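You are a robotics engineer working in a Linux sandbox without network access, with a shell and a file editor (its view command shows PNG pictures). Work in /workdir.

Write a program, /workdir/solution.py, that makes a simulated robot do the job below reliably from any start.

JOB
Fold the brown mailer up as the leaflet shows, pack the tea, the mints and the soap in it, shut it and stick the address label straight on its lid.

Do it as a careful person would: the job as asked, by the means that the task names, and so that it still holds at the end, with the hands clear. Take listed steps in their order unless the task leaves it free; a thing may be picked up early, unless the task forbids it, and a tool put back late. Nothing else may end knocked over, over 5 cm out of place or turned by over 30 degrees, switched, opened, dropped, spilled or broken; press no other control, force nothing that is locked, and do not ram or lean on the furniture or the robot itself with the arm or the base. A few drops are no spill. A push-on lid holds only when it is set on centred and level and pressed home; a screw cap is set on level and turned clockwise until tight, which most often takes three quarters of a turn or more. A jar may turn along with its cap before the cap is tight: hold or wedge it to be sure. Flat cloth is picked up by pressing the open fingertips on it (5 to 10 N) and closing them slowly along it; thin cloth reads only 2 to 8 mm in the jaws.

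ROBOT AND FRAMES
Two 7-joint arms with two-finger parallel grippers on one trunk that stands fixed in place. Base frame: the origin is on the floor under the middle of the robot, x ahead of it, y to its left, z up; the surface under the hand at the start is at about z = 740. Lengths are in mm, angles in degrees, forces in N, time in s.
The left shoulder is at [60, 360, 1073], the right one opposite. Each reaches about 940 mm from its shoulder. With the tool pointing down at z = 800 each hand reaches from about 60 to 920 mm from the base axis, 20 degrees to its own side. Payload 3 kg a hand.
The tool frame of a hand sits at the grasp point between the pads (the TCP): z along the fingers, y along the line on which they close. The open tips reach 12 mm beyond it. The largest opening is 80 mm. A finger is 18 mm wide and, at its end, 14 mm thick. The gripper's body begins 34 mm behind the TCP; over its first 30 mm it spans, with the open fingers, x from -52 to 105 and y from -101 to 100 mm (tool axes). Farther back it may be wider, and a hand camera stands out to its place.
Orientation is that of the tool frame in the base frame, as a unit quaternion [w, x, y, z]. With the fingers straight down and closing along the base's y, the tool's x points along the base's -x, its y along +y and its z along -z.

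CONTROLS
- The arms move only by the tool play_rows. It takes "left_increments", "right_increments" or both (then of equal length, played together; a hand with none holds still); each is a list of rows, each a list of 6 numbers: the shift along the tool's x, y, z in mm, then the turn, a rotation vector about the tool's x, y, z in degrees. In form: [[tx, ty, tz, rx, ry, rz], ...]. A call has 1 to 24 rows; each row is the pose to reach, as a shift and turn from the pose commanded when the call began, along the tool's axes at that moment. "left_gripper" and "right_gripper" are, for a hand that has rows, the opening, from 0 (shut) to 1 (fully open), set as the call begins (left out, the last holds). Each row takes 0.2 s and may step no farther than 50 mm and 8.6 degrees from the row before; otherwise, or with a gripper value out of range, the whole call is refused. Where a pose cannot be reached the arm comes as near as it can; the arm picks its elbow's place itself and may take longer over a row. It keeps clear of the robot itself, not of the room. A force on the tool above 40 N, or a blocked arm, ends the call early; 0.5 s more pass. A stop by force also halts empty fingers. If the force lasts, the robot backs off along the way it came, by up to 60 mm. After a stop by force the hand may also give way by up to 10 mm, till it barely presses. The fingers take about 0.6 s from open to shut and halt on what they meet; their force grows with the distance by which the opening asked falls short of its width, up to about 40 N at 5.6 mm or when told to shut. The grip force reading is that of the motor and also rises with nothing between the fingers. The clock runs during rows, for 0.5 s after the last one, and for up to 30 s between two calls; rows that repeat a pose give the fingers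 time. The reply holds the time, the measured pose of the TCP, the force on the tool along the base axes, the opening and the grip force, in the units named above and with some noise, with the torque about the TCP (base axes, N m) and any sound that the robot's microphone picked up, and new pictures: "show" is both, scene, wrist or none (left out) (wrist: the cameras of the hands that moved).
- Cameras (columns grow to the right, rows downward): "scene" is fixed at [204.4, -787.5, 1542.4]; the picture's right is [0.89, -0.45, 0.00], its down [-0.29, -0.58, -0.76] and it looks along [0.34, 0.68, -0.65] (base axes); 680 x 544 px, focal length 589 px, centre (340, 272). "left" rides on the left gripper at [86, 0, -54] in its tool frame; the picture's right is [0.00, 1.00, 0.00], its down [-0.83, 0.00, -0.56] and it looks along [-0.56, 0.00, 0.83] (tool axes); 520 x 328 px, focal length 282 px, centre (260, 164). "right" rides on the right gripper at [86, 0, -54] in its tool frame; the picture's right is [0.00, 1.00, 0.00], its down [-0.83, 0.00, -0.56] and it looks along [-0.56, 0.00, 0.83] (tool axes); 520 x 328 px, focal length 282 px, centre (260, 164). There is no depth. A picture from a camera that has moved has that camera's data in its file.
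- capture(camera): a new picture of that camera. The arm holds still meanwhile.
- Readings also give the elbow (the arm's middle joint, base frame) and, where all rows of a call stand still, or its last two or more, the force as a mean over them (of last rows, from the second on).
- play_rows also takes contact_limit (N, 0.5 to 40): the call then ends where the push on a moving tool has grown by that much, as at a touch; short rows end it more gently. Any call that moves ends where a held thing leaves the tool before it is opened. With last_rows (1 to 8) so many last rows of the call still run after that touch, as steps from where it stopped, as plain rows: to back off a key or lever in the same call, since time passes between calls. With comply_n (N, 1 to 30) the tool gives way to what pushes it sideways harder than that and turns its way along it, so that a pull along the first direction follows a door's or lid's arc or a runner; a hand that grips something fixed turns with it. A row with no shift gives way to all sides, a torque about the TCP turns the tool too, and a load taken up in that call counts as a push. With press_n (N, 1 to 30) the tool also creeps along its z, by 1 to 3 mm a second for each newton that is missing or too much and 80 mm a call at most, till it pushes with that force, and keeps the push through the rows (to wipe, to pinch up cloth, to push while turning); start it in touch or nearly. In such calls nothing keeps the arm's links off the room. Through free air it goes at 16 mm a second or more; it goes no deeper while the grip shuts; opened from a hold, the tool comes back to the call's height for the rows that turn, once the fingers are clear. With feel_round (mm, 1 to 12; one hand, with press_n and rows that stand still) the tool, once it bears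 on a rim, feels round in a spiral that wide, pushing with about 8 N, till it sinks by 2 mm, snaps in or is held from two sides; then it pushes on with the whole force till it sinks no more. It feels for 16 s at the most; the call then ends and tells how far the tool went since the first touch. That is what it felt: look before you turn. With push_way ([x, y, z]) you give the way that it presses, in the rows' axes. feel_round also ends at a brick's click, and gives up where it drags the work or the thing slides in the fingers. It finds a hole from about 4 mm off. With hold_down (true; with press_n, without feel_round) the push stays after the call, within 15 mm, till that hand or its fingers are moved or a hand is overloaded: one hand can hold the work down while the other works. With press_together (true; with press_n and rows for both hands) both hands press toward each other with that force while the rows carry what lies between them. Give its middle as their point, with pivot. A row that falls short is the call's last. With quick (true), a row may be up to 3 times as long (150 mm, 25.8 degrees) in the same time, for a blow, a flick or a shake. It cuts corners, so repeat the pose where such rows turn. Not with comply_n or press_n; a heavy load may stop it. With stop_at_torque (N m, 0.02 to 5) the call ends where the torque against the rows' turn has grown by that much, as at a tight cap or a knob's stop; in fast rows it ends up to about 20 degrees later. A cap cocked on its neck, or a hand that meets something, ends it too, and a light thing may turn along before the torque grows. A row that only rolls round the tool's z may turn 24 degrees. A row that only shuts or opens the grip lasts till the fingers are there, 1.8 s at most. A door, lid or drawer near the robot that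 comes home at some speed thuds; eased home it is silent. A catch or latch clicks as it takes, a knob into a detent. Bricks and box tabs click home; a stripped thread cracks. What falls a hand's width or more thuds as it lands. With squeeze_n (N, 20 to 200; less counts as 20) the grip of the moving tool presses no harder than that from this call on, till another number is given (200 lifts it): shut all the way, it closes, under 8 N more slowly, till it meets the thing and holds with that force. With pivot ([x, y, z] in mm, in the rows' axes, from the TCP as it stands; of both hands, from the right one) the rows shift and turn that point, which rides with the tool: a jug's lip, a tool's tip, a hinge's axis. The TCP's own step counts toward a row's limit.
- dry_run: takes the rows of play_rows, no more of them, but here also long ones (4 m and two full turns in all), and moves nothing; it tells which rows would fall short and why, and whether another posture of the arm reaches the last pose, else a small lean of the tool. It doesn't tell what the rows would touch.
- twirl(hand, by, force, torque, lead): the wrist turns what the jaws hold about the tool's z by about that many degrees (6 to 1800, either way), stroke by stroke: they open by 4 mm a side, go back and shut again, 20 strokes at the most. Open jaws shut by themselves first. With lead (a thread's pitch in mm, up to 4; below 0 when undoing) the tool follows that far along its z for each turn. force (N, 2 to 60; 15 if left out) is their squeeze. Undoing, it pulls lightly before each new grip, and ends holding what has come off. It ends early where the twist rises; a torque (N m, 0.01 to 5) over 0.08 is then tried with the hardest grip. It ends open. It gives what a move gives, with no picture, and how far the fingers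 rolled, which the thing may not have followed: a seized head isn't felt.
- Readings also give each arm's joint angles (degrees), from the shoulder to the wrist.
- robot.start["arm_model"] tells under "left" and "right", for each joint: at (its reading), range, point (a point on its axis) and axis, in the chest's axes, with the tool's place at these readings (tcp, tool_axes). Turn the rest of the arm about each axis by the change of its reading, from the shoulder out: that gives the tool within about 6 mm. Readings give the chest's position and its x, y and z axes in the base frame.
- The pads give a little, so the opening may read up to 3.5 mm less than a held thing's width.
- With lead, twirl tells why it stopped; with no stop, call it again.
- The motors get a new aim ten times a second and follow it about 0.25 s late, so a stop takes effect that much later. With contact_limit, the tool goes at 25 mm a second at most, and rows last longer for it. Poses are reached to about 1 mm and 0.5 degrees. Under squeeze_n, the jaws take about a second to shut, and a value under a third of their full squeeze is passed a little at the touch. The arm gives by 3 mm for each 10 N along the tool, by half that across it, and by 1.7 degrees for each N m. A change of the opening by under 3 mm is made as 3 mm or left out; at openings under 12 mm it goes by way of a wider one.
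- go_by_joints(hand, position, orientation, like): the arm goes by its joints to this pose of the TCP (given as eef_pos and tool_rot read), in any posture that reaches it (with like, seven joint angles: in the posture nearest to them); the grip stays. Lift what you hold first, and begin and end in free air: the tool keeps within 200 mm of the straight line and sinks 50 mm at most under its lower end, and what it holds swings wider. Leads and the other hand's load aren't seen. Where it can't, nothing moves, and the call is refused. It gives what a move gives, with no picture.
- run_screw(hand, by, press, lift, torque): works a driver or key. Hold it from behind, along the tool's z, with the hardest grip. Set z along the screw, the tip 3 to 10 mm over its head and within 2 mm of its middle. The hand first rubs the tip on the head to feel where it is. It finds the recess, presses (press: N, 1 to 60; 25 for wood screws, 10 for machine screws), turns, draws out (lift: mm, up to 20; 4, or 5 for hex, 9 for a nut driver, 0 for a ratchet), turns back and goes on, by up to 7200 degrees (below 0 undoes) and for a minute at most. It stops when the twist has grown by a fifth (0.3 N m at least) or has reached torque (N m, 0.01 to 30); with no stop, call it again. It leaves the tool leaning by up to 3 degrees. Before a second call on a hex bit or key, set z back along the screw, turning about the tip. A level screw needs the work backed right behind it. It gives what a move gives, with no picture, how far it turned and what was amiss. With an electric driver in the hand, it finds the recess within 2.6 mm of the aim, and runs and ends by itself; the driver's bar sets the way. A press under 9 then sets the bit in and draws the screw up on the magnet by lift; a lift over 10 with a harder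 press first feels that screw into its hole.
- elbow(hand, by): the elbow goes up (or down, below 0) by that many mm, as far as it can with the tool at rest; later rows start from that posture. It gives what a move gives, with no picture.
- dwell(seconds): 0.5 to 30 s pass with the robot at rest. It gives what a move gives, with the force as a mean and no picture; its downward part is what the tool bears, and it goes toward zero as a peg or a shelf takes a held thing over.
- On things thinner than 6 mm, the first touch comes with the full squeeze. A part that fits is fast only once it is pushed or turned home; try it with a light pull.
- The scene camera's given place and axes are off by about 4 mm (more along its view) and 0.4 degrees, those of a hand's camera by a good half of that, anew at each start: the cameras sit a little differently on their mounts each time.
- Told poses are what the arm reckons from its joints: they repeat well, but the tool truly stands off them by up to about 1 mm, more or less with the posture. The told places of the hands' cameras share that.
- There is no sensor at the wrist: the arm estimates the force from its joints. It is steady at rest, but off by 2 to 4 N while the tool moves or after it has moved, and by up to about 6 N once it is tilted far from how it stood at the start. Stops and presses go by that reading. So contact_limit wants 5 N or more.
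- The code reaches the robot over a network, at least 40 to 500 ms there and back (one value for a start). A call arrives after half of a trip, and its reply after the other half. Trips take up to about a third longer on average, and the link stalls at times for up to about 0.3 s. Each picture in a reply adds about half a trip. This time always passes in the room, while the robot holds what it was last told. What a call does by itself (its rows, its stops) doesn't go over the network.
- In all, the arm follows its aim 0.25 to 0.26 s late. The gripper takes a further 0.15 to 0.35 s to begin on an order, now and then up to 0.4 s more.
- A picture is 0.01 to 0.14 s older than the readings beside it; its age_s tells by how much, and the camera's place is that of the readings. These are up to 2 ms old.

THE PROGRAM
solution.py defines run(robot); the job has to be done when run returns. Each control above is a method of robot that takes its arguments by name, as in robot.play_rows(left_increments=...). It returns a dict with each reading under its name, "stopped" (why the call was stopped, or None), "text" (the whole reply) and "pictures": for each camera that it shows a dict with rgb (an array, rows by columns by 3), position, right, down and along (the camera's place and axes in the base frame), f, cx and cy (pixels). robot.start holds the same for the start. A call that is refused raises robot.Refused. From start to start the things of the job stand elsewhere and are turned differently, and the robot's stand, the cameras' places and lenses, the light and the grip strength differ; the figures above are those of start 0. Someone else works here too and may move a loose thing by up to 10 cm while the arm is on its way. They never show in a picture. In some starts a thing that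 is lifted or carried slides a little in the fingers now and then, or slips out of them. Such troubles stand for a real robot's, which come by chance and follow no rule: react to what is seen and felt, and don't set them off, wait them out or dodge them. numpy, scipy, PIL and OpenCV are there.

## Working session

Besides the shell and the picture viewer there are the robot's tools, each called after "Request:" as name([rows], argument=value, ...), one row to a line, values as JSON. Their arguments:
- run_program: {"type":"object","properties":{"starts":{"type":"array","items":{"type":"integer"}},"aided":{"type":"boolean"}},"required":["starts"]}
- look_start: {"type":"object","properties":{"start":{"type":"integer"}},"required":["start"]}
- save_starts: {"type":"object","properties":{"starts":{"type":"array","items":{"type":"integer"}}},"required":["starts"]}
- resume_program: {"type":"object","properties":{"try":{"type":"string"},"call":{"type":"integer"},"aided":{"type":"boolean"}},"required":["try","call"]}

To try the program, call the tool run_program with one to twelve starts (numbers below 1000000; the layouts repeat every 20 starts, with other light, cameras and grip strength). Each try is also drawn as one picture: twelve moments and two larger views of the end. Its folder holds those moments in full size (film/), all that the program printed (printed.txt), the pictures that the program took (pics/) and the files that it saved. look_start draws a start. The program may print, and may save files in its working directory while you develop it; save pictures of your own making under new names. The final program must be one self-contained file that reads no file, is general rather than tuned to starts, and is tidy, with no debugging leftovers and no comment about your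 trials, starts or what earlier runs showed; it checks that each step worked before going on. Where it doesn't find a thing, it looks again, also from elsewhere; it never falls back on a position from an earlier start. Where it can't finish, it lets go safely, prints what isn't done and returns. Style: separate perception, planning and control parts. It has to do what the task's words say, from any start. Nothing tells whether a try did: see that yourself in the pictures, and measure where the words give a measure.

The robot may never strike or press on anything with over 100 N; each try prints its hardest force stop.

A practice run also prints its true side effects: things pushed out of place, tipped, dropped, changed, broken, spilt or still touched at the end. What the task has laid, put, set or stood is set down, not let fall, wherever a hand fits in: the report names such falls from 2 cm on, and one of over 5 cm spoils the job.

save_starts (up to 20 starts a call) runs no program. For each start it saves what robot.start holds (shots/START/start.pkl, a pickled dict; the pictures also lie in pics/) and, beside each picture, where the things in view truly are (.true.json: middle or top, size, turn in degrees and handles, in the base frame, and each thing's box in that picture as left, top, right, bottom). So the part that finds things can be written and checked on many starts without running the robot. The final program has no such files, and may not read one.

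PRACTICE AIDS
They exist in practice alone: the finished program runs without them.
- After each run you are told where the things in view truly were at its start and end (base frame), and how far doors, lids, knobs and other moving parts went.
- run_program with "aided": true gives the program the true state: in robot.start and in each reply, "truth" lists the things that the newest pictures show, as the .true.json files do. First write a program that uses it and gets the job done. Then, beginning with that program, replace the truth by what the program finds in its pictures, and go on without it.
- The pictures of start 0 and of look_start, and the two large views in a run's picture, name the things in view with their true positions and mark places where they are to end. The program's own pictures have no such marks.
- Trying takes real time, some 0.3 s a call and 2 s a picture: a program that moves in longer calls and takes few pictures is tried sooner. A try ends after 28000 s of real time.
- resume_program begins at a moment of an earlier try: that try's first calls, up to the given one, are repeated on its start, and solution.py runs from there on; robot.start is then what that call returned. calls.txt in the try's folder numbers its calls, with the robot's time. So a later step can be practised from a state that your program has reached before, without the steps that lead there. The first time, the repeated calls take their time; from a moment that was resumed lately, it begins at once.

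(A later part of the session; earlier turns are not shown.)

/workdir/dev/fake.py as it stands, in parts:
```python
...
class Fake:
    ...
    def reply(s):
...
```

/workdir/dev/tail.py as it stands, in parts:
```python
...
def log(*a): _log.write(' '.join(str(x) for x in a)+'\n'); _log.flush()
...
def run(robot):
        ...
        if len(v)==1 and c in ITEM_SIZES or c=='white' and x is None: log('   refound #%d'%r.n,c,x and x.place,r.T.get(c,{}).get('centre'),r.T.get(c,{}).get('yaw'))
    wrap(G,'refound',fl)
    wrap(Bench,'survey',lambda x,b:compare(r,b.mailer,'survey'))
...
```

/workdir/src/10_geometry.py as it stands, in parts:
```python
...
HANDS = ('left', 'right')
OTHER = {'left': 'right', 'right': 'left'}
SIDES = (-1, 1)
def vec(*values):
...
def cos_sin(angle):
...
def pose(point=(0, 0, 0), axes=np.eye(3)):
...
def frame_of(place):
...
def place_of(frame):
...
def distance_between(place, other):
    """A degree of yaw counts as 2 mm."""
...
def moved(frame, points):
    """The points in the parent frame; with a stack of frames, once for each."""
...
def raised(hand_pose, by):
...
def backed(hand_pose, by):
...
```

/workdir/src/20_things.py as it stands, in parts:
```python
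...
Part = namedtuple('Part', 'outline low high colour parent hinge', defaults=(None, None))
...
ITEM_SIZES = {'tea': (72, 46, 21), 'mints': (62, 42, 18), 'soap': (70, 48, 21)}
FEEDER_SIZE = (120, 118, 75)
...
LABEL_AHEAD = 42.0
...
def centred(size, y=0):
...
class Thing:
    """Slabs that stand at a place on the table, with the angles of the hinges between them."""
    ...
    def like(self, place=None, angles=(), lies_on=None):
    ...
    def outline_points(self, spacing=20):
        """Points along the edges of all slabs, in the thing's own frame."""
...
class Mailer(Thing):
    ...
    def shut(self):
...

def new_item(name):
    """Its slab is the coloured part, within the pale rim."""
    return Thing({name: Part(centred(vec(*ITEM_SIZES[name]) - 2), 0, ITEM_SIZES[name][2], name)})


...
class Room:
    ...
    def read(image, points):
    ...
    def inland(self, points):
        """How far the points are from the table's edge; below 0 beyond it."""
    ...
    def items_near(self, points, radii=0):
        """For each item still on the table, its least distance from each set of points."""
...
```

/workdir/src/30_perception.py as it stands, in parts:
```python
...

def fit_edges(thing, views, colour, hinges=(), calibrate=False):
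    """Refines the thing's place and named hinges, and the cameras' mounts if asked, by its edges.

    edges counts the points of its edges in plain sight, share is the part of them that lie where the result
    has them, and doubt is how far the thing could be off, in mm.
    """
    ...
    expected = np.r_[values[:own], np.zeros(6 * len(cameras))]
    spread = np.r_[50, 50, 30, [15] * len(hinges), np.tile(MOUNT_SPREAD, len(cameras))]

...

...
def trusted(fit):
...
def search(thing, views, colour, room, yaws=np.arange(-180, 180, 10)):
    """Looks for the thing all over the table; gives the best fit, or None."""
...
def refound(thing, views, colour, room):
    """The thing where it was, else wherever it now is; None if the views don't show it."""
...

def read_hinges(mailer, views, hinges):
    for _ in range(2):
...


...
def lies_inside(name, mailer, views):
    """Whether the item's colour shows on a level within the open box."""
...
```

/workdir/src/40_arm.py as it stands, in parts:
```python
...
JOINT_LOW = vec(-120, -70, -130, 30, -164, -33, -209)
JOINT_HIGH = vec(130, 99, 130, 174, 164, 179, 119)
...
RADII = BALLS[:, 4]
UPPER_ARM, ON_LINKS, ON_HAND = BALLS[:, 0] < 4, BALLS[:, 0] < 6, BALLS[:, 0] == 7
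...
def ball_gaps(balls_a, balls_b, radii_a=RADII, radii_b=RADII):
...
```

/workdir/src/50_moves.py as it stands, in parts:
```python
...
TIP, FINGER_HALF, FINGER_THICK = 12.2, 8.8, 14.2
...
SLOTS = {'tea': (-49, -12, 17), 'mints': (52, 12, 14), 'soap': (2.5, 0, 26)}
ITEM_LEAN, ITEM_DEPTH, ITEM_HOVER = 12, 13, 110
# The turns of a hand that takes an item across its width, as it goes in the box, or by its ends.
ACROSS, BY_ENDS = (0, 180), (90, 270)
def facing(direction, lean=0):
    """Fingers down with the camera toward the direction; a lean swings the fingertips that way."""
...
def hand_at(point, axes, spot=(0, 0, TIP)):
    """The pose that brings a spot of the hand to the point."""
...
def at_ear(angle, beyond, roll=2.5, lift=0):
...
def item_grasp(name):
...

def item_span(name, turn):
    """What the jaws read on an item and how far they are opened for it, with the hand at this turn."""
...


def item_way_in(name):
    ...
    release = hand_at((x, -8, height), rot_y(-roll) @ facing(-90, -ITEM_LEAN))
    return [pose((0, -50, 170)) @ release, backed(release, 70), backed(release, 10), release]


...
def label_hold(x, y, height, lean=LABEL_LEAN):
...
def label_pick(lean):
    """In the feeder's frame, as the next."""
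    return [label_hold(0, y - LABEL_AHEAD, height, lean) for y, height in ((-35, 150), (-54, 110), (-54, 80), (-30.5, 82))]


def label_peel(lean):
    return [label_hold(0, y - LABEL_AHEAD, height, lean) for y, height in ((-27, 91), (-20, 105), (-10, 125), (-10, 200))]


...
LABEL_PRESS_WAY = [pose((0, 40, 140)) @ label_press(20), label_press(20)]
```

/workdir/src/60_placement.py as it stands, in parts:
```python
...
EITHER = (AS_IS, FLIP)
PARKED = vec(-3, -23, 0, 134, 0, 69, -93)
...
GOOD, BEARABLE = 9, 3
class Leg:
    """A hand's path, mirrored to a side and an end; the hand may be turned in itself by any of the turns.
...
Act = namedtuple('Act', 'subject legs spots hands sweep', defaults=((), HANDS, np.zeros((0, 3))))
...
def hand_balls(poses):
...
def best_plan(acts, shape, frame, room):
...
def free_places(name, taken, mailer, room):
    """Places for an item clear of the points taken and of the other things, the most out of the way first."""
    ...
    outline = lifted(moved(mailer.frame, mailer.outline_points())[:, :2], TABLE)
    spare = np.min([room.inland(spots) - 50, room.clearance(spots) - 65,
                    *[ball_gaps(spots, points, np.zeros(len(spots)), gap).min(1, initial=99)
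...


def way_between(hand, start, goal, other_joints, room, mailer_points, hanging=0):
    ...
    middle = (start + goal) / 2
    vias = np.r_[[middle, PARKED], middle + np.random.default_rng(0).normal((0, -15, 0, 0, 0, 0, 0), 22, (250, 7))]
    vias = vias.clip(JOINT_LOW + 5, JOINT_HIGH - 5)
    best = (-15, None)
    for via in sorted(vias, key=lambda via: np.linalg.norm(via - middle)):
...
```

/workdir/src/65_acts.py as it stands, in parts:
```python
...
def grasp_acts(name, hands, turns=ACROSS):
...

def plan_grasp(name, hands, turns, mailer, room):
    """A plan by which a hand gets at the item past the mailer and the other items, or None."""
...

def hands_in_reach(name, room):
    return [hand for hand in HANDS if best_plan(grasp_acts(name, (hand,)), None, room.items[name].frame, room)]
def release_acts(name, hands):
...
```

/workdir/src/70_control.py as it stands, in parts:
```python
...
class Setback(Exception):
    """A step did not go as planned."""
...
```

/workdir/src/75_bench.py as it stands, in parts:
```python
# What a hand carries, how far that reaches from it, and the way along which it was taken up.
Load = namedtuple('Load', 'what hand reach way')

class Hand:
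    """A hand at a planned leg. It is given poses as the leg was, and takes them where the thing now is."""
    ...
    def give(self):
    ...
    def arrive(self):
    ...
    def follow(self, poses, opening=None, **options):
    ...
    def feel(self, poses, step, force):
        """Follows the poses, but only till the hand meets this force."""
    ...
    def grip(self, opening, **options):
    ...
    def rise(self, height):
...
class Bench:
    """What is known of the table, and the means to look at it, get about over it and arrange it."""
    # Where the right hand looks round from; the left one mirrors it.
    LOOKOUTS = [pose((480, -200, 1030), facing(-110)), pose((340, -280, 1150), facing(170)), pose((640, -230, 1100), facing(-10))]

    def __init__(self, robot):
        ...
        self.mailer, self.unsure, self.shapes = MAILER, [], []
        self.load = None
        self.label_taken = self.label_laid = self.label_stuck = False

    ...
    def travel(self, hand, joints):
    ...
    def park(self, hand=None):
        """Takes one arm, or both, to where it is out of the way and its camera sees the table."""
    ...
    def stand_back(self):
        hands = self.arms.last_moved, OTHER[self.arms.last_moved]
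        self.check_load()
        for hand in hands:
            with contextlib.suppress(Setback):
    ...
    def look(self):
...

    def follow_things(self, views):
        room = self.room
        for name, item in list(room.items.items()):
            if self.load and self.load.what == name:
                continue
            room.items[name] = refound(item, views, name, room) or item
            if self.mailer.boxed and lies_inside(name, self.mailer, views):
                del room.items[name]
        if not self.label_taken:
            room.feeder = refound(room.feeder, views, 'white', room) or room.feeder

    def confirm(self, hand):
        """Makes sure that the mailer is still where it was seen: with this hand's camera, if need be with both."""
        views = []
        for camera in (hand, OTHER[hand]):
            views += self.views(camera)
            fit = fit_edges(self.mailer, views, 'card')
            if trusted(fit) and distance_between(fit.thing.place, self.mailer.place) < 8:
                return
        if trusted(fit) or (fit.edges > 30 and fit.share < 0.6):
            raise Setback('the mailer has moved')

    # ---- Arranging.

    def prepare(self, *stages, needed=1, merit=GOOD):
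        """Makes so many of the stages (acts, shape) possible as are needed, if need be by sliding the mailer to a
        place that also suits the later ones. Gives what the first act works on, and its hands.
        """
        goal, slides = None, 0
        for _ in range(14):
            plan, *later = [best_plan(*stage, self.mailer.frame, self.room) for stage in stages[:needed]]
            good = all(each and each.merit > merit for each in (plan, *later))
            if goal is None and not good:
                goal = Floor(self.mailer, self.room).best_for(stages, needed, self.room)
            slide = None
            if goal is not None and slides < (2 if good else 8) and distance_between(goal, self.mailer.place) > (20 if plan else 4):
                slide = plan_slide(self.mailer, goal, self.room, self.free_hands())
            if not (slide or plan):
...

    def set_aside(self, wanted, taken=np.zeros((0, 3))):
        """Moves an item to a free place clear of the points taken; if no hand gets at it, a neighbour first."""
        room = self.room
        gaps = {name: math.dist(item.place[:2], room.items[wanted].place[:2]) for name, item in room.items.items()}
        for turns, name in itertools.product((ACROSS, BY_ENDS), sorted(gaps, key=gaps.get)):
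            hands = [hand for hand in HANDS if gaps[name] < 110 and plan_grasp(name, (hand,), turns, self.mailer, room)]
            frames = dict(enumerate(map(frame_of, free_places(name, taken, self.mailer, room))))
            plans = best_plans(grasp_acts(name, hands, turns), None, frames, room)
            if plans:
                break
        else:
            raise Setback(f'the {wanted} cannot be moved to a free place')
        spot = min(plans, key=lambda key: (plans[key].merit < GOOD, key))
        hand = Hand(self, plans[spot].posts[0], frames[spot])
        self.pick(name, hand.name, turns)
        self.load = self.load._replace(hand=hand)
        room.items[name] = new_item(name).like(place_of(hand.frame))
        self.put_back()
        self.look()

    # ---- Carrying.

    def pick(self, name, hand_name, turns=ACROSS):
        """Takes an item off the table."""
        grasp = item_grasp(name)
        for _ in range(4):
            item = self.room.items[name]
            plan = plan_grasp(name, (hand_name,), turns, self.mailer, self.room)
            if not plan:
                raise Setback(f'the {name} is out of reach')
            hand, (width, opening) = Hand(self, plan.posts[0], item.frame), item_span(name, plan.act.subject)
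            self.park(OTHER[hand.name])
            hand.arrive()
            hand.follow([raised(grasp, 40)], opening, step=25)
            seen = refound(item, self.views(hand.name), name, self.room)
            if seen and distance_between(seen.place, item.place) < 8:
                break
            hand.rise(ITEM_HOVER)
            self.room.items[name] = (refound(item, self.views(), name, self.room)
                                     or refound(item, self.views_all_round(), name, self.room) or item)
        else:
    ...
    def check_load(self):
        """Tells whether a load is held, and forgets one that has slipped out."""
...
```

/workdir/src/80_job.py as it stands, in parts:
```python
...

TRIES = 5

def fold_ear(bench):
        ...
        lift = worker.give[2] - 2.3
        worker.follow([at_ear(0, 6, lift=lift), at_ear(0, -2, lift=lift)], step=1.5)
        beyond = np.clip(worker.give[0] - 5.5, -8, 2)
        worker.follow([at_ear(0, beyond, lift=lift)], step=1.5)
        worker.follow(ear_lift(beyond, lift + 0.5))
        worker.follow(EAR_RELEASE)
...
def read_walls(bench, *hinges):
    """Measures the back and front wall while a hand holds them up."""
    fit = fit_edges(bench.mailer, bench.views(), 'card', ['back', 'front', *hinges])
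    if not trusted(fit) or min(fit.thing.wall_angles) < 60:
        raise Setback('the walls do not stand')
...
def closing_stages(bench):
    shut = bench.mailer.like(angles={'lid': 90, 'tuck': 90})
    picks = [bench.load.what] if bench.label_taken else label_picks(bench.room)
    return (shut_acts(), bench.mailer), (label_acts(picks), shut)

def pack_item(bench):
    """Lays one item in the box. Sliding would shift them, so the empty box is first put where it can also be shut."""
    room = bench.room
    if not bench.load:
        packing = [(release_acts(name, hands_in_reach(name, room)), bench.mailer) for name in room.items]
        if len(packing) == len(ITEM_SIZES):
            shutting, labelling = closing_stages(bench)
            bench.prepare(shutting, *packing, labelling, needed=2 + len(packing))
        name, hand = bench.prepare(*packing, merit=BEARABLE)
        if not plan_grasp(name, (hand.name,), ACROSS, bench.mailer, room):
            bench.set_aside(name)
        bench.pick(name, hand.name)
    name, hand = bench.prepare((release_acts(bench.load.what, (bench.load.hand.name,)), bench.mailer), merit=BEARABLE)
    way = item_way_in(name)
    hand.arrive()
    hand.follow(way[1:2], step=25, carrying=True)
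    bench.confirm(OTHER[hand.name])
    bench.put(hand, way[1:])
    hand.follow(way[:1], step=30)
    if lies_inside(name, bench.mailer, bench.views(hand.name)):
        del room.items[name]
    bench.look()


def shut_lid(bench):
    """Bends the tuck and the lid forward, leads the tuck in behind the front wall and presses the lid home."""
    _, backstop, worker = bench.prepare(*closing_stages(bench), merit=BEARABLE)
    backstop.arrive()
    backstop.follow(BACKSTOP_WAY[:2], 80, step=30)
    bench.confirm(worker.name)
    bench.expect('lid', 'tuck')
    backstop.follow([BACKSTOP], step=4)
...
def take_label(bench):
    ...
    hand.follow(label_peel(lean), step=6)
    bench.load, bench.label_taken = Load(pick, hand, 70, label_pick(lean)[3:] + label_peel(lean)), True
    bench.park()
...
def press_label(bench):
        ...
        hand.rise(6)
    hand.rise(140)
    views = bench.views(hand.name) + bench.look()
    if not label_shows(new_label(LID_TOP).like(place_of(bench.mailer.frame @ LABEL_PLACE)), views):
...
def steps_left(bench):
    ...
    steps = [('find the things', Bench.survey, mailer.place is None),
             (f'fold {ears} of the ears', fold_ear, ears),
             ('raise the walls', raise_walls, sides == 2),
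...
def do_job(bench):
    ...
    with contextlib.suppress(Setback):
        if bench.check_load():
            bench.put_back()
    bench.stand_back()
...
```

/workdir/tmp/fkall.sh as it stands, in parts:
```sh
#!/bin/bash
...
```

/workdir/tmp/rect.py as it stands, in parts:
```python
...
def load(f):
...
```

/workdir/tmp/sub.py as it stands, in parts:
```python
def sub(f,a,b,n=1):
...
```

```bash
cd /workdir; grep -h -A1 "== take_label" runs/077_*/log.txt | grep -v "^--" | paste - - | cut -c1-100; cd tmp; python - <<'E'
from sub import sub
f='../src/80_job.py'
sub(f,"""        worker.follow([at_ear(0, 6, lift=lift), at_ear(0, -2, lift=lift)], step=1.5)
        beyond = np.clip(worker.give[0] - 5.5, -8, 2)
        worker.follow([at_ear(0, beyond, lift=lift)], step=1.5)
""","""        beyond = -2
        worker.follow([at_ear(0, 6, lift=lift), at_ear(0, beyond, lift=lift)], step=1.5)
        while worker.give[0] < 2.3 and beyond > -8:
            beyond += worker.give[0] - 3.5
            worker.follow([at_ear(0, beyond, lift=lift)], step=1.5)
""")
sub(f,"""    hand.rise(140)
    views = bench.views(hand.name) + bench.look()""","""    hand.follow([raised(hand.aim, 30), LABEL_PRESS_WAY[0]])
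    views = bench.views(hand.name) + bench.look()""")
E
cd ..; cat > tmp/x1.py <<'E'
def experiment(bench):
    pick, *_ = bench.prepare(closing_stages(bench)[1], merit=BEARABLE + 2)
    room, lean = bench.room, pick.act.subject
    hand = Hand(bench, pick.posts[0], room.feeder.frame)
    hand.arrive()
    hand.follow(label_pick(lean)[1:2], 30, step=25)
    seen = refound(room.feeder, bench.views(), 'white', room)
    hand.frame = (seen or room.feeder).frame
    log('X lean',lean,moved(hand.frame,(0,-42,75)))
    H=lambda y,z:label_hold(0,y-LABEL_AHEAD,z,lean)
    for y,z in ((-31,73),(-29,76),(-32,70),(-29,73),(-29,80)):
        hand.follow([H(-54,z),H(y,z)],30,step=8)
        try: hand.grip(0); hand.grip(0)
        except Setback as e: log('X',e)
        F=bench.arms.reply[hand.name+'_wrist_force']
        bench.views(hand.name)
        log('X',y,z,hand.opening,F,hand.give,bench.arms.robot.T['address label']['centre'],bench.arms.robot.T['address label']['foot_top_z'])
        hand.grip(30); hand.follow([H(-54,z)],step=8)
        log('X   after',bench.arms.robot.T['address label']['foot_top_z'])
E
./dv 077_start59 462 x=tmp/x1.py
```

```text
== take_label #506 t=1110 real=1810	  plan 45 rl [525.5   7.9 150.2] merit 17
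== take_label #441 t=980 real=1541	  plan 45 lr [444.7  77.6 -79.8] merit 17
== take_label #490 t=1144 real=1817	  plan 45 rl [480.3  84.5 159.9] merit 17
== take_label #484 t=1073 real=1702	  plan 45 rl [544.1 171.7   9.5] merit 17
== take_label #441 t=989 real=1625	  plan 45 rl [ 421.5   27.5 -179.4] merit 17
== take_label #529 t=1038 real=1699	  plan 35 rl [ 440.6  168.4 -169. ] merit 15
== take_label #546 t=1256 real=1957	  plan 45 rl [ 421.    27.1 -179.3] merit 17
== take_label #515 t=1181 real=1830	  plan 45 rl [500.5  92.3   0.4] merit 17
== take_label #462 t=1012 real=1619	  plan 35 rl [ 441.7   44.8 -179.9] merit 17
== take_label #476 t=1037 real=1645	  plan 35 rl [ 442.    44.8 -179.7] merit 17
```

Request:
resume_program(try="077_start59", call=462, aided=true)

```text
start 59: the program ran to its end; ended at 1070 s after 37 calls; force stops 0; side effects: none; picture: runs/079_start59/film.png
truly, at the start (base frame, mm): brown mailer middle [535.0, -46.0, 741.0], turned -116.0 degrees; tea middle [669.0, 298.0, 750.0], turned -90.0 degrees; brown mailer inside top [539.0, -48.0, 743.0], turned -116.0 degrees; mints middle [578.0, 339.0, 749.0], turned -113.0 degrees; soap middle [475.0, 239.0, 750.0], turned 70.0 degrees; address label middle [499.0, -409.0, 815.0], turned -92.0 degrees; brown mailer left front ear middle [508.0, 109.0, 741.0], turned to -0.0 degrees (shut 90.0, open 0.0); brown mailer right lid wing middle [652.0, -233.0, 741.0], turned to 0.0 degrees (shut 90.0, open 0.0); brown mailer right back ear middle [562.0, -201.0, 741.0], turned to 0.0 degrees (shut 90.0, open 0.0); label feeder middle [540.0, -411.0, 777.0], turned -92.0 degrees; brown mailer lid middle [702.0, -128.0, 741.0], turned to -0.0 degrees (shut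 90.0, open 0.0); brown mailer left inner wall middle [626.0, 140.0, 741.0], turned to 0.0 degrees (shut 90.0, open 0.0); brown mailer back wall middle [620.0, -87.0, 741.0], turned to -0.0 degrees (shut 90.0, open 0.0); brown mailer left wall top middle [611.0, 108.0, 741.0], turned to 0.0 degrees (shut 90.0, open 0.0); brown mailer right outer wall middle [475.0, -168.0, 741.0], turned to 0.0 degrees (shut 90.0, open 0.0); brown mailer right wall top middle [459.0, -200.0, 741.0], turned to 0.0 degrees (shut 90.0, open 0.0)
truly, at the end (base frame, mm): address label middle [491.0, -408.0, 815.0], turned -91.0 degrees; label feeder middle [539.0, -410.0, 777.0], turned -92.0 degrees; brown mailer back wall middle [440.0, -17.0, 774.0], turned to 91.2 degrees (shut 90.0, open 0.0)
truly, parts that move: brown mailer left front ear turns from 90 (shut) to 0 (open) degrees: -0 at the start, -0 to 167.5 on the way, 89.5 at the end; brown mailer right lid wing turns from 90 (shut) to 0 (open) degrees: 0 at the start, 0 to 167.5 on the way, 90.1 at the end; brown mailer right back ear turns from 90 (shut) to 0 (open) degrees: 0 at the start, 0 to 167.6 on the way, 89.6 at the end; brown mailer lid turns from 90 (shut) to 0 (open) degrees: -0 at the start, -0.8 to 91 on the way, 91 at the end; brown mailer left inner wall turns from 90 (shut) to 0 (open) degrees: 0 at the start, 0 to 106.3 on the way, 89.5 at the end; brown mailer back wall turns from 90 (shut) to 0 (open) degrees: -0 at the start, -0 to 91.2 on the way, 91.2 at the end; brown mailer left wall top turns from 90 (shut) to 0 (open) degrees: 0 at the start, 0 to 99.5 on the way, 89.9 at the end; brown mailer right outer wall turns from 90 (shut) to 0 (open) degrees: 0 at the start, 0 to 90.4 on the way, 89.7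 at the end
```

```bash
cd /workdir; grep "^X\|Error" runs/079*/log.txt; ./mont 079 right 3 1.3 -6: 0 110,100,410,328
```

```text
X lean 35 [ 499.  -409.2  815. ]
X -31 73 8.2 [-2.3, -2.8, 12.4] [ 0.6 -1.6  3.8] [500.0, -409.0, 819.0] [815.0, 822.0]
X   after [814.0, 816.0]
X -29 76 5.0 [-4.2, -3.6, 8.5] [ 1.1 -1.7  2.4] [504.0, -411.0, 818.0] [815.0, 822.0]
X   after [814.0, 816.0]
X -32 70 11.6 [-3.4, -1.6, 13.4] [ 1.4 -2.   3.8] [496.0, -409.0, 817.0] [815.0, 819.0]
X   after [814.0, 816.0]
X -29 73 8.6 [-5.3, -2.5, 11.5] [ 0.8 -2.6  3.8] [498.0, -409.0, 820.0] [815.0, 824.0]
X   after [814.0, 816.0]
X -29 80 0.6 [7.4, -0.6, 8.9] [0.8 1.4 3.2] [497.0, -408.0, 827.0] [815.0, 838.0]
X   after [813.0, 817.0]
```

View /workdir/tmp/a.png

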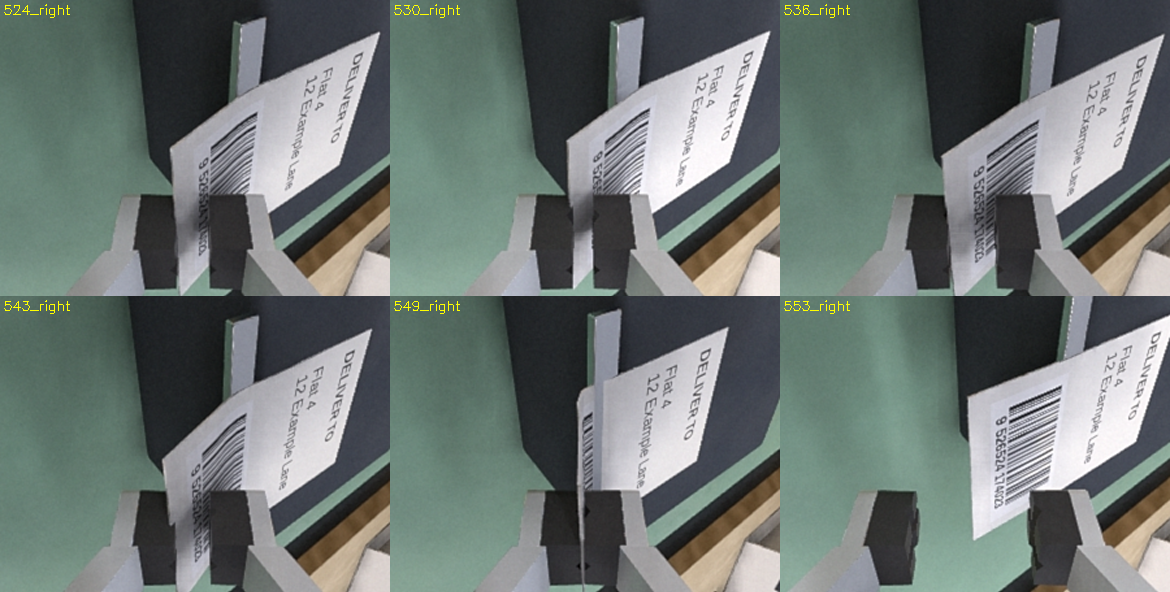

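```bash
cd /workdir; python - <<'E'
s=open('tmp/x1.py').read()
s=s.replace("((-31,73),(-29,76),(-32,70),(-29,73),(-29,80))","((-24.7,86),(-27,85),(-23,87),(-25,82),(-24.7,86))").replace("[H(-54,z),H(y,z)]","[H(-54,78),H(-27,78),H(y,z)]").replace("hand.follow([H(-54,z)],step=8)","hand.follow([H(-27,78),H(-54,78)],step=8)")
open('tmp/x1.py','w').write(s)
E
./dv 077_start59 462 x=tmp/x1.py
```

```text
(no output)
```

Request:
resume_program(try="077_start59", call=462, aided=true)

```text
start 59: the program ran to its end; ended at 1073 s after 37 calls; force stops 0; side effects: none; picture: runs/080_start59/film.png
truly, at the start (base frame, mm): brown mailer middle [535.0, -46.0, 741.0], turned -116.0 degrees; tea middle [669.0, 298.0, 750.0], turned -90.0 degrees; brown mailer inside top [539.0, -48.0, 743.0], turned -116.0 degrees; mints middle [578.0, 339.0, 749.0], turned -113.0 degrees; soap middle [475.0, 239.0, 750.0], turned 70.0 degrees; address label middle [499.0, -409.0, 815.0], turned -92.0 degrees; brown mailer left front ear middle [508.0, 109.0, 741.0], turned to -0.0 degrees (shut 90.0, open 0.0); brown mailer right lid wing middle [652.0, -233.0, 741.0], turned to 0.0 degrees (shut 90.0, open 0.0); brown mailer right back ear middle [562.0, -201.0, 741.0], turned to 0.0 degrees (shut 90.0, open 0.0); label feeder middle [540.0, -411.0, 777.0], turned -92.0 degrees; brown mailer lid middle [702.0, -128.0, 741.0], turned to -0.0 degrees (shut 90.0, open 0.0); brown mailer left inner wall middle [626.0, 140.0, 741.0], turned to 0.0 degrees (shut 90.0, open 0.0); brown mailer back wall middle [620.0, -87.0, 741.0], turned to -0.0 degrees (shut 90.0, open 0.0); brown mailer left wall top middle [611.0, 108.0, 741.0], turned to 0.0 degrees (shut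 90.0, open 0.0); brown mailer right outer wall middle [475.0, -168.0, 741.0], turned to 0.0 degrees (shut 90.0, open 0.0); brown mailer right wall top middle [459.0, -200.0, 741.0], turned to 0.0 degrees (shut 90.0, open 0.0)
truly, at the end (base frame, mm): address label middle [499.0, -409.0, 815.0], turned -92.0 degrees; label feeder middle [540.0, -410.0, 777.0], turned -92.0 degrees; brown mailer back wall middle [440.0, -17.0, 774.0], turned to 91.2 degrees (shut 90.0, open 0.0)
truly, parts that move: brown mailer left front ear turns from 90 (shut) to 0 (open) degrees: -0 at the start, -0 to -0 on the way, -0 at the end; brown mailer right lid wing turns from 90 (shut) to 0 (open) degrees: 0 at the start, 0 to 0 on the way, 0 at the end; brown mailer right back ear turns from 90 (shut) to 0 (open) degrees: 0 at the start, 0 to 0 on the way, 0 at the end; brown mailer lid turns from 90 (shut) to 0 (open) degrees: -0 at the start, -0 to -0 on the way, -0 at the end; brown mailer left inner wall turns from 90 (shut) to 0 (open) degrees: 0 at the start, 0 to 0 on the way, 0 at the end; brown mailer back wall turns from 90 (shut) to 0 (open) degrees: -0 at the start, -0 to 91.2 on the way, 91.2 at the end; brown mailer left wall top turns from 90 (shut) to 0 (open) degrees: 0 at the start, 0 to 0 on the way, 0 at the end; brown mailer right outer wall turns from 90 (shut) to 0 (open) degrees: 0 at the start, 0 to 0 on the way, 0 at the end
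```

```bash
cd /workdir; grep "^X\|Error" runs/080*/log.txt
```

```text
X lean 35 [ 499.  -409.1  815. ]
X -24.7 86 1.6 [-0.4, -1.1, 8.0] [ 0.7 -0.1  2.7] [509.0, -410.0, 824.0] [815.0, 833.0]
X   after [814.0, 817.0]
X -27 85 1.6 [0.5, 0.3, 11.5] [0.3 0.1 3.1] [505.0, -410.0, 825.0] [815.0, 835.0]
X   after [815.0, 816.0]
X -23 87 0.4 [1.2, -0.5, 2.7] [ 0.8 -0.2  1.3] [505.0, -410.0, 827.0] [815.0, 839.0]
X   after [815.0, 816.0]
X -25 82 1.2 [-4.0, -0.7, 20.1] [ 0.2 -2.4  6.5] [503.0, -409.0, 825.0] [815.0, 836.0]
X   after [813.0, 817.0]
X -24.7 86 0.4 [-2.2, -1.8, 14.2] [ 0.4 -0.7  4. ] [504.0, -409.0, 827.0] [816.0, 839.0]
X   after [813.0, 817.0]
```

```bash
cd /workdir/tmp; python - <<'E'
from sub import sub
f='../src/50_moves.py'
sub(f,"""    \"\"\"In the feeder's frame, as the next.\"\"\"
    return [label_hold(0, y - LABEL_AHEAD, height, lean) for y, height in ((-35, 150), (-54, 110), (-54, 80), (-30.5, 82))]""",
"""    \"\"\"In the feeder's frame, as the next. The lower finger scoops the free end up till it points along the jaws.\"\"\"
    c, s = cos_sin(98 - lean)
    return [label_hold(0, y - LABEL_AHEAD, height, lean)
            for y, height in ((-35, 150), (-54, 110), (-54, 78), (-27, 78), (-17 - 14 * c, FEEDER_SIZE[2] + 14 * s))]""")
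sub(f,"((-27, 91), (-20, 105)","((-20, 105)")
sub(f,"backed(release, 70), backed(release, 10), release]","backed(release, 70), backed(release, 30), release]")
sub(f,"ITEM_LEAN, ITEM_DEPTH, ITEM_HOVER = 12, 13, 110","ITEM_LEAN, ITEM_DEPTH, ITEM_CARRY, ITEM_HOVER = 12, 13, 40, 110")
sub(f,'''def item_span(name, turn):''','''def item_carry(name, shift):
    grasp = item_grasp(name)
    return [grasp, raised(grasp, ITEM_CARRY), raised(shift @ grasp, ITEM_CARRY), raised(shift @ grasp, 15), shift @ grasp]


def toppling(height):
    """The shut fingers push an item that stands on an edge over."""
    return [hand_at((0, y, z), facing(180)) for y, z in ((-40, 130), (-40, height - 10), (8, height - 10), (0, 130))]


def item_span(name, turn):''')

f='../src/20_things.py'
sub(f,'''def new_item(name):
    """Its slab is the coloured part, within the pale rim."""
    return Thing({name: Part(centred(vec(*ITEM_SIZES[name]) - 2), 0, ITEM_SIZES[name][2], name)})
''','''def new_item(name, upright=2):
    """Its slab is the coloured part, within the pale rim. upright tells which of its three sizes is the height."""
    size = ITEM_SIZES[name]
    return Thing({name: Part(centred(np.delete(size, upright) - 2), 0, size[upright], name)})
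''')

f='../src/30_perception.py'
sub(f,"def fit_edges(thing, views, colour, hinges=(), calibrate=False):","def fit_edges(thing, views, colour, hinges=(), calibrate=False, leeway=50):")
sub(f,"""    edges counts the points of its edges in plain sight, share is the part of them that lie where the result
    has them, and doubt is how far the thing could be off, in mm.""","""    leeway is how far it is likely to have moved. edges counts the points of its edges in plain sight, share is the
    part of them that lie where the result has them, and doubt is how far the thing could be off, in mm.""")
sub(f,"np.r_[50, 50, 30, [15]","np.r_[leeway, leeway, 0.6 * leeway, [15]")
sub(f,'''def read_hinges(''','''def read_item(name, views, room):
    """The best fit of an item that may also stand on an edge, or None."""
    flat, *standing = [search(new_item(name, upright), views, name, room) for upright in (2, 1, 0)]
    return max(filter(None, [flat, *standing]), key=lambda fit: fit.share + 0.1 * (fit is flat), default=None)


def read_hinges(''')

f='../src/60_placement.py'
sub(f,"room.inland(spots) - 50,","room.inland(spots) - 75,")
sub(f,"""    vias = np.r_[[middle, PARKED], middle + np.random.default_rng(0).normal((0, -15, 0, 0, 0, 0, 0), 22, (250, 7))]
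    vias = vias.clip(JOINT_LOW + 5, JOINT_HIGH - 5)
""","""    detours = np.random.default_rng(0).normal((0, -15, 0, 0, 0, 0, 0), 22, (320, 7)) * np.linspace(4, 0.2, 320).clip(0, 1)[:, None]
    vias = np.r_[[middle, PARKED], middle + detours].clip(JOINT_LOW + 5, JOINT_HIGH - 5)
""")

f='../src/65_acts.py'
s=open(f).read(); a=s.index('def plan_grasp('); b=s.index('def hands_in_reach(')
s=s[:a]+'''def gets_past(act, name, mailer, room):
    """Whether the open fingers miss the other items at the grasp, and the hand the mailer all along its way."""
    frame, outline = room.items[name].frame @ act.legs[0].before, mailer.outline_points(10)
    standing = moved(mailer.frame, outline[outline[:, 2] > 10])
    reach = item_span(name, act.subject)[1] / 2 + FINGER_THICK
    tips = moved(frame @ item_grasp(name), list(itertools.product((-FINGER_HALF, 0, FINGER_HALF), (-reach, reach), [TIP])))
    return (all(gap > 6 for other, gap in room.items_near(tips).items() if other != name)
            and ball_gaps(hand_balls(frame @ act.legs[0].path), standing, RADII[ON_HAND], 0).min(initial=99) > 4)


def plan_grasp(name, hand, mailer, room):
    acts = [act for act in grasp_acts(name, (hand,)) if gets_past(act, name, mailer, room)]
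    return best_plan(acts, None, room.items[name].frame, room)


def plan_aside(name, turns, taken, mailer, room):
    """A plan that carries the item just over the table to a free place, and the hand's way; or None."""
    frame, found = room.items[name].frame, []
    grasps = [act for act in grasp_acts(name, HANDS, turns) if gets_past(act, name, mailer, room)]
    for place, act in itertools.product(free_places(name, taken, mailer, room)[:80], grasps):
        origin = act.legs[0].before
        way = item_carry(name, np.linalg.inv(frame @ origin) @ frame_of(place) @ origin)
        act = act._replace(legs=[Leg([raised(way[0], ITEM_HOVER), *way, raised(way[-1], ITEM_HOVER)], origin=origin)])
        plan = gets_past(act, name, mailer, room) and best_plan([act], None, frame, room)
        if plan:
            found.append((plan, way))
            if plan.merit > GOOD or len(found) > 12:
                break
    return max(found, key=lambda each: each[0].merit, default=None)


def plan_close_look(item, room):
    lookouts = [pose((0, 0, 190), facing(direction)) for direction in range(0, 360, 45)]
    return best_plan([Act(None, [Leg([lookout] * 2)]) for lookout in lookouts], None, item.frame, room)


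def plan_toppling(item, height, room):
    return best_plan([Act(None, [Leg(toppling(height), 1, end, EITHER)]) for end in SIDES], None, item.frame, room)


'''+s[b:]
open(f,'w').write(s)

f='../src/75_bench.py'
s=open(f).read(); a=s.index('    def set_aside(')
s=s[:a]+'''    def set_aside(self, wanted, taken=np.zeros((0, 3))):
        """Moves an item to a free place clear of the points taken; if no hand gets at it, a neighbour first."""
        room = self.room
        gaps = {name: math.dist(item.place[:2], room.items[wanted].place[:2]) for name, item in room.items.items()}
        for turns, name in itertools.product((ACROSS, BY_ENDS), sorted(gaps, key=gaps.get)):
            found = gaps[name] < 110 and plan_aside(name, turns, taken, self.mailer, room)
            if found:
                break
        else:
            raise Setback(f'the {wanted} cannot be moved to a free place')
        plan, way = found
        hand = self.pick(name, plan)
        self.put(hand, way[1:])
        place = hand.before @ way[-1] @ np.linalg.inv(hand.post.before @ way[0])
        room.items[name] = room.items[name].like(place_of(place))
        hand.rise(ITEM_HOVER)
        self.look()

    # ---- Carrying.

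    def pick(self, name, plan):
        """Grips an item on the table, after a last look at whether it is still there. Gives the hand."""
        item, grasp = self.room.items[name], item_grasp(name)
        hand, (width, opening) = Hand(self, plan.posts[0], item.frame), item_span(name, plan.act.subject)
        self.park(OTHER[hand.name])
        hand.arrive()
        hand.follow([raised(grasp, 40)], opening, step=25)
        self.astray.add(name)
        seen = refound(item, self.views(hand.name), name, self.room)
        if not seen or distance_between(seen.place, item.place) > 8:
            raise Setback(f'the {name} has moved')
        hand.frame = seen.frame
        hand.follow([raised(grasp, 25), grasp], step=5, contact_limit=8)
        hand.grip(0, squeeze_n=20)
        if abs(hand.opening - width) > 5:
            raise Setback(f'the {name} is not in the jaws')
        self.load = Load(name, hand, 45, [grasp, raised(grasp, 15)])
        return hand

    def holds_item(self):
        """Tells whether an item is held, and forgets one that has slipped out."""
        if self.load and self.load.what in ITEM_SIZES:
            if self.load.hand.opening > ITEM_SIZES[self.load.what][1] - 8:
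                return True
            self.load = None
        return False

    def put(self, hand, way):
        """Sets the load down at the end of the way, or where it touches just before, and lets go."""
        hand.follow(way[:-1], step=25, carrying=True)
        hand.feel(way[-1:], 2, 6)
        if self.holds_item():
            self.astray.discard(self.load.what)
        self.load = None
        hand.grip(hand.opening + 9, squeeze_n=200)

    def put_back(self):
        hand = self.load.hand
        hand.arrive()
        self.put(hand, self.load.way[::-1])
        self.stand_back()
'''
open(f,'w').write(s)
sub(f,"""        self.load = None
        self.label_taken""","""        # astray names the items that have been touched since they were last seen or set down.
        self.load, self.astray = None, set()
        self.label_taken""")
sub(f,"        self.check_load()\n","        self.holds_item()\n")
sub(f,"""pose((640, -230, 1100), facing(-10))]""","""pose((640, -230, 1100), facing(-10)),
                pose((500, -340, 1080), facing(90))]""")
sub(f,'''    def follow_things(self, views):
        room = self.room
        for name, item in list(room.items.items()):
            if self.load and self.load.what == name:
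                continue
            room.items[name] = refound(item, views, name, room) or item
            if self.mailer.boxed and lies_inside(name, self.mailer, views):
                del room.items[name]
        if not self.label_taken:
            room.feeder = refound(room.feeder, views, 'white', room) or room.feeder
''','''    def follow_things(self, views):
        room = self.room
        if not self.label_taken:
            room.feeder = refound(room.feeder, views, 'white', room) or room.feeder
        for name in room.items.keys() - self.astray:
            room.items[name] = refound(room.items[name], views, name, room) or room.items[name]
        if not self.holds_item():
            for name in sorted(self.astray):
                self.seek(name)
                self.astray.remove(name)

    def seek(self, name):
        """Finds an item that has been moved or has fallen, and tips it flat again if it stands on an edge."""
        room = self.room
        for look in (self.views, self.views_all_round) * 2:
            views = look()
            if self.mailer.boxed and lies_inside(name, self.mailer, views):
                del room.items[name]
                return
            fit = read_item(name, views, room)
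            plan = fit and plan_close_look(fit.thing, room)
            if plan:
                self.travel(*plan.posts[0][:2])
                fit = read_item(name, views + self.views(plan.posts[0].hand), room)
                self.park()
            if trusted(fit):
                room.items[name], height = new_item(name).like(fit.thing.place), fit.thing.parts[name].high
                if height == ITEM_SIZES[name][2]:
                    return
                plan = plan_toppling(fit.thing, height, room)
                if plan:
                    hand = Hand(self, plan.posts[0], fit.thing.frame)
                    hand.arrive()
                    hand.follow(toppling(height), 0, step=10)
                    self.park()
        raise Setback(f'the {name} is not to be found')
''')

f='../src/80_job.py'
sub(f,"""    fit = fit_edges(bench.mailer, bench.views(), 'card', ['back', 'front', *hinges])
    if not trusted(fit) or""","""    fit = fit_edges(bench.mailer, bench.views(), 'card', ['back', 'front', *hinges], leeway=3)
    if fit.share < 0.6 or""")
s=open(f).read(); a=s.index('def pack_item('); b=s.index('def shut_lid(')
s=s[:a]+'''def pack_item(bench):
    """Lays one item in the box. Sliding would shift them, so the empty box is first put where it can also be shut."""
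    room = bench.room
    packing = [(release_acts(name, hands_in_reach(name, room)), bench.mailer) for name in room.items]
    if len(packing) == len(ITEM_SIZES):
        shutting, labelling = closing_stages(bench)
        bench.prepare(shutting, *packing, labelling, needed=2 + len(packing))
    name, hand = bench.prepare(*packing, merit=BEARABLE)
    for _ in ITEM_SIZES:
        plan = plan_grasp(name, hand.name, bench.mailer, room)
        if plan:
            break
        bench.set_aside(name)
    else:
        raise Setback(f'the {name} is out of reach')
    bench.pick(name, plan).follow([raised(item_grasp(name), ITEM_HOVER)], step=25, carrying=True)
    way = item_way_in(name)
    hand.arrive()
    hand.follow(way[1:2], step=25, carrying=True)
    bench.confirm(OTHER[hand.name])
    bench.put(hand, way[2:])
    hand.follow(way[1::-1], step=20)
    if lies_inside(name, bench.mailer, bench.views(hand.name)):
        bench.astray.discard(name)
        del room.items[name]
    else:
        bench.astray.add(name)
    bench.look()


'''+s[b:]
open(f,'w').write(s)
sub(f,"label_pick(lean)[3:] + label_peel(lean)","label_pick(lean)[-1:] + label_peel(lean)")
sub(f,"""             (f'fold {ears} of the ears'""","""             ('put back what is held', Bench.put_back, bench.holds_item()),
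             (f'fold {ears} of the ears'""")
sub(f,"        if bench.check_load():\n","        if bench.load:\n")
sub(f,"TRIES = 5","TRIES = 8")
E
cd ..; sed -i 's/TRIES=3/TRIES=5/' dev/tail.py; cat dev/fake2.py; grep -n "def distance_between" -A6 src/10_geometry.py
```

```text
"""Offline dry run of the job with perfect beliefs: finds planning failures and code errors."""
import sys,time,os; sys.path+=['/workdir','/workdir/tmp']; os.chdir('/workdir/tmp')
import solution as S
from solution import *
from lays import world
import pickle
def stack():
    f,n=sys._getframe(),[]
    while f: n.append(f.f_code.co_name); f=f.f_back
    return n
class Fake:
    class Refused(Exception): pass
    def __init__(s,start):
        st=pickle.load(open(f'/workdir/shots/{start}/start.pkl','rb')); s.j={h:np.array(st[h+'_joint angles']) for h in HANDS}; s.w=dict.fromkeys(HANDS,80); s.start=s.reply(); s.hold=3; s.rows=0
    def reply(s,text=''):
        r={'stopped':None,'text':text,'time':0,'pictures':{}}
        for h in HANDS:
            F=tool_pose(h,s.j[h]); x,y,z,w=Rotation.from_matrix(F[:3,:3]).as_quat()
            r.update({h+'_eef_pos':F[:3,3].round(2).tolist(),h+'_tool_rot':[w,x,y,z],h+'_wrist_force':[0,0,0],h+'_grip_width':s.w[h],h+'_grip_force':0,h+'_joint angles':s.j[h].round(2).tolist()})
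        return r
    def go_by_joints(s,hand,position,orientation,like): s.j[hand]=np.array(like); return s.reply()
    def play_rows(s,**a):
        h='left' if 'left_increments' in a else 'right'; F0=tool_pose(h,s.j[h]); text=''
        if h+'_gripper' in a:
            s.w[h]=a[h+'_gripper']*80
            if s.w[h]==0:
                names=stack(); s.w[h]=45 if 'pick' in names else 9 if 'set_upright' in names else 3
                pass
        if 'click_tabs' in stack(): text='heard: click, click'
        for row in a[h+'_increments']:
            j=followed(s.j[h][None],as_right(h,F0@pose(row[:3],rot_vec(row[3:])))[None])[0]
            if ((j<JOINT_LOW)|(j>JOINT_HIGH)).any(): text='out of reach %s'%j.round(); break
            s.j[h]=j; s.rows+=1
            g=(ball_gaps(arm_balls('left',s.j['left']),arm_balls('right',s.j['right']))+15*np.outer(ON_HAND,ON_HAND)).min()
            if g<0: S.log('   GAP %.0f'%g,[sys._getframe(i).f_code.co_name+str(sys._getframe(i).f_lineno) for i in range(4,7)])
        return s.reply(text)
def trial(start):
    R,M=world(start); f=Fake(start)
    def survey(b): b.room,b.mailer=R,M
    Bench.survey=survey; Bench.views=lambda b,*h:[]; Bench.confirm=lambda b,h:None
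    S.read_mailer=lambda shapes,*a:shapes[0]; S.refound=lambda t,*a:t; S.save_state=0; S.best_angle=lambda *a:23; S.lies_inside=lambda *a:sys._getframe(1).f_code.co_name=='pack_item'
    S.fit_edges=lambda m,*a,**k:Fit(m,99,1,0.5); S.label_shows=lambda l,v:'feeder' not in l.parts
    if os.path.exists('/workdir/dev/fakex.py'): exec(open('/workdir/dev/fakex.py').read(),dict(globals(),f=f))
    S._log=sys.stdout; S.save_state=lambda *a:None; S.compare=lambda *a:None; S.builtins=type('B',(),{'print':lambda *a:None})
    S.run(f)
trial(int(sys.argv[1]))
81:def distance_between(place, other):
82-    """A degree of yaw counts as 2 mm."""
83-    return math.hypot(*(place[:2] - other[:2]), 2 * wrapped(place[2] - other[2]))
84-
85-
86-def moved(frame, points):
87-    """The points in the parent frame; with a stack of frames, once for each."""
```

```bash
cd /workdir/tmp; python - <<'E'
from sub import sub
f='../src/75_bench.py'
sub(f,"""        place = hand.before @ way[-1] @ np.linalg.inv(hand.post.before @ way[0])
        room.items[name] = room.items[name].like(place_of(place))
        hand.rise(ITEM_HOVER)
        self.look()
""","""        hand.rise(ITEM_HOVER)
        seen = refound(new_item(name), self.views(hand.name), name, room)
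        if seen:
            room.items[name] = seen
            self.astray.remove(name)
        self.look()
""")
sub(f,"""        if self.holds_item():
            self.astray.discard(self.load.what)
        self.load = None
""","""        self.load = None
""")
sub(f,"""        self.put(hand, self.load.way[::-1])
        self.stand_back()
""","""        self.put(hand, self.load.way[::-1])
        self.stand_back()
        self.look()
""")
sub(f,"that have been touched since they were last seen or set down.","that may have moved since they were last seen.")
f='../src/80_job.py'
sub(f,"""        bench.astray.discard(name)
        del room.items[name]
    else:
        bench.astray.add(name)
""","""        bench.astray.remove(name)
        del room.items[name]
""")
E
cd ..; sed -i "s/wrap(G,'refound',fl)/wrap(G,'refound',fl); wrap(G,'read_item',lambda x,n,v,room:log('   read_item #%d'%r.n,n,len(v),x and (x.thing.place,x.thing.parts[n].high,round(x.share,2),round(x.doubt,1)),*[r.T.get(n,{}).get(k) for k in('centre','yaw','tilt')]))/" dev/tail.py; ./dv;  time tmp/fkall.sh 2 6 9 12 14 19 10 4 3 5 2>&1 | tail; for i in 2 6 9 12 14 19 10 4 3 5; do echo "-- $i $(grep -c picked tmp/fk/$i.txt)"; grep -h "PRINT\|GAP\|END\|Error" tmp/fk/$i.txt | cut -c1-160; done
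```

```text
-- 2 1
PRINT Traceback (most recent call last):
TypeError: 'NoneType' object is not subscriptable
END #117 t=0 real=18
-- 6 1
PRINT Traceback (most recent call last):
TypeError: 'NoneType' object is not subscriptable
END #60 t=0 real=9
-- 9 3
PRINT Traceback (most recent call last):
TypeError: unhashable type: 'list'
END #345 t=0 real=57
-- 12 1
PRINT Traceback (most recent call last):
TypeError: 'NoneType' object is not subscriptable
END #10 t=0 real=1
-- 14 1
PRINT Traceback (most recent call last):
TypeError: 'NoneType' object is not subscriptable
END #85 t=0 real=8
-- 19 1
PRINT Traceback (most recent call last):
TypeError: 'NoneType' object is not subscriptable
END #50 t=0 real=9
-- 10 1
PRINT Traceback (most recent call last):
TypeError: 'NoneType' object is not subscriptable
END #62 t=0 real=9
-- 4 1
PRINT Traceback (most recent call last):
TypeError: 'NoneType' object is not subscriptable
END #29 t=0 real=10
-- 3 1
PRINT Traceback (most recent call last):
TypeError: 'NoneType' object is not subscriptable
END #37 t=0 real=9
-- 5 1
PRINT Traceback (most recent call last):
TypeError: 'NoneType' object is not subscriptable
END #103 t=0 real=16
real	1m22.533s
user	2m23.029s
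sys	0m4.894s
```

```bash
cd /workdir/tmp; python - <<'E'
from sub import sub
f='../src/75_bench.py'
sub(f,"""        seen = refound(new_item(name), self.views(hand.name), name, room)
""","""        goal = place_of(hand.before @ way[-1] @ np.linalg.inv(hand.post.before @ way[0]))
        seen = refound(new_item(name).like(goal), self.views(hand.name), name, room)
""")
sub(f,"""# What a hand carries, how far that reaches from it, and the way along which it was taken up.
Load = namedtuple('Load', 'what hand reach way')""","""# What a hand carries, how far that reaches from it, and the way and the plan by which it was taken up.
Load = namedtuple('Load', 'what hand reach way plan')""")
sub(f,"[grasp, raised(grasp, 15)])","[grasp, raised(grasp, 15)], plan)")
f='../src/80_job.py'
sub(f,"picks = [bench.load.what] if bench.label_taken else","picks = [bench.load.plan] if bench.load else")
sub(f,"""    bench.load, bench.label_taken = Load(pick, hand, 70, label_pick(lean)[-1:] + label_peel(lean)), True""",
"""    bench.load, bench.label_taken = Load('label', hand, 70, label_pick(lean)[-1:] + label_peel(lean), pick), True""")
E
cd ..; ./dv;  time tmp/fkall.sh 2 6 9 12 14 19 10 4 3 5 2>&1 | tail; for i in 2 6 9 12 14 19 10 4 3 5; do echo "-- $i $(grep -c picked tmp/fk/$i.txt)"; grep -h "PRINT\|GAP\|END\|Error" tmp/fk/$i.txt | cut -c1-160; done
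```

```text
-- 2 2
PRINT raise the walls: the soap is not in the jaws
PRINT Traceback (most recent call last):
AttributeError: 'int' object has no attribute 'reshape'
END #139 t=0 real=23
-- 6 4
END #406 t=0 real=59
-- 9 3
END #390 t=0 real=55
-- 12 6
END #449 t=0 real=63
-- 14 6
END #440 t=0 real=49
-- 19 4
END #392 t=0 real=52
-- 10 6
END #449 t=0 real=55
-- 4 4
END #378 t=0 real=26
-- 3 5
END #421 t=0 real=69
-- 5 5
END #429 t=0 real=64
real	4m25.889s
user	8m19.841s
sys	0m14.122s
```

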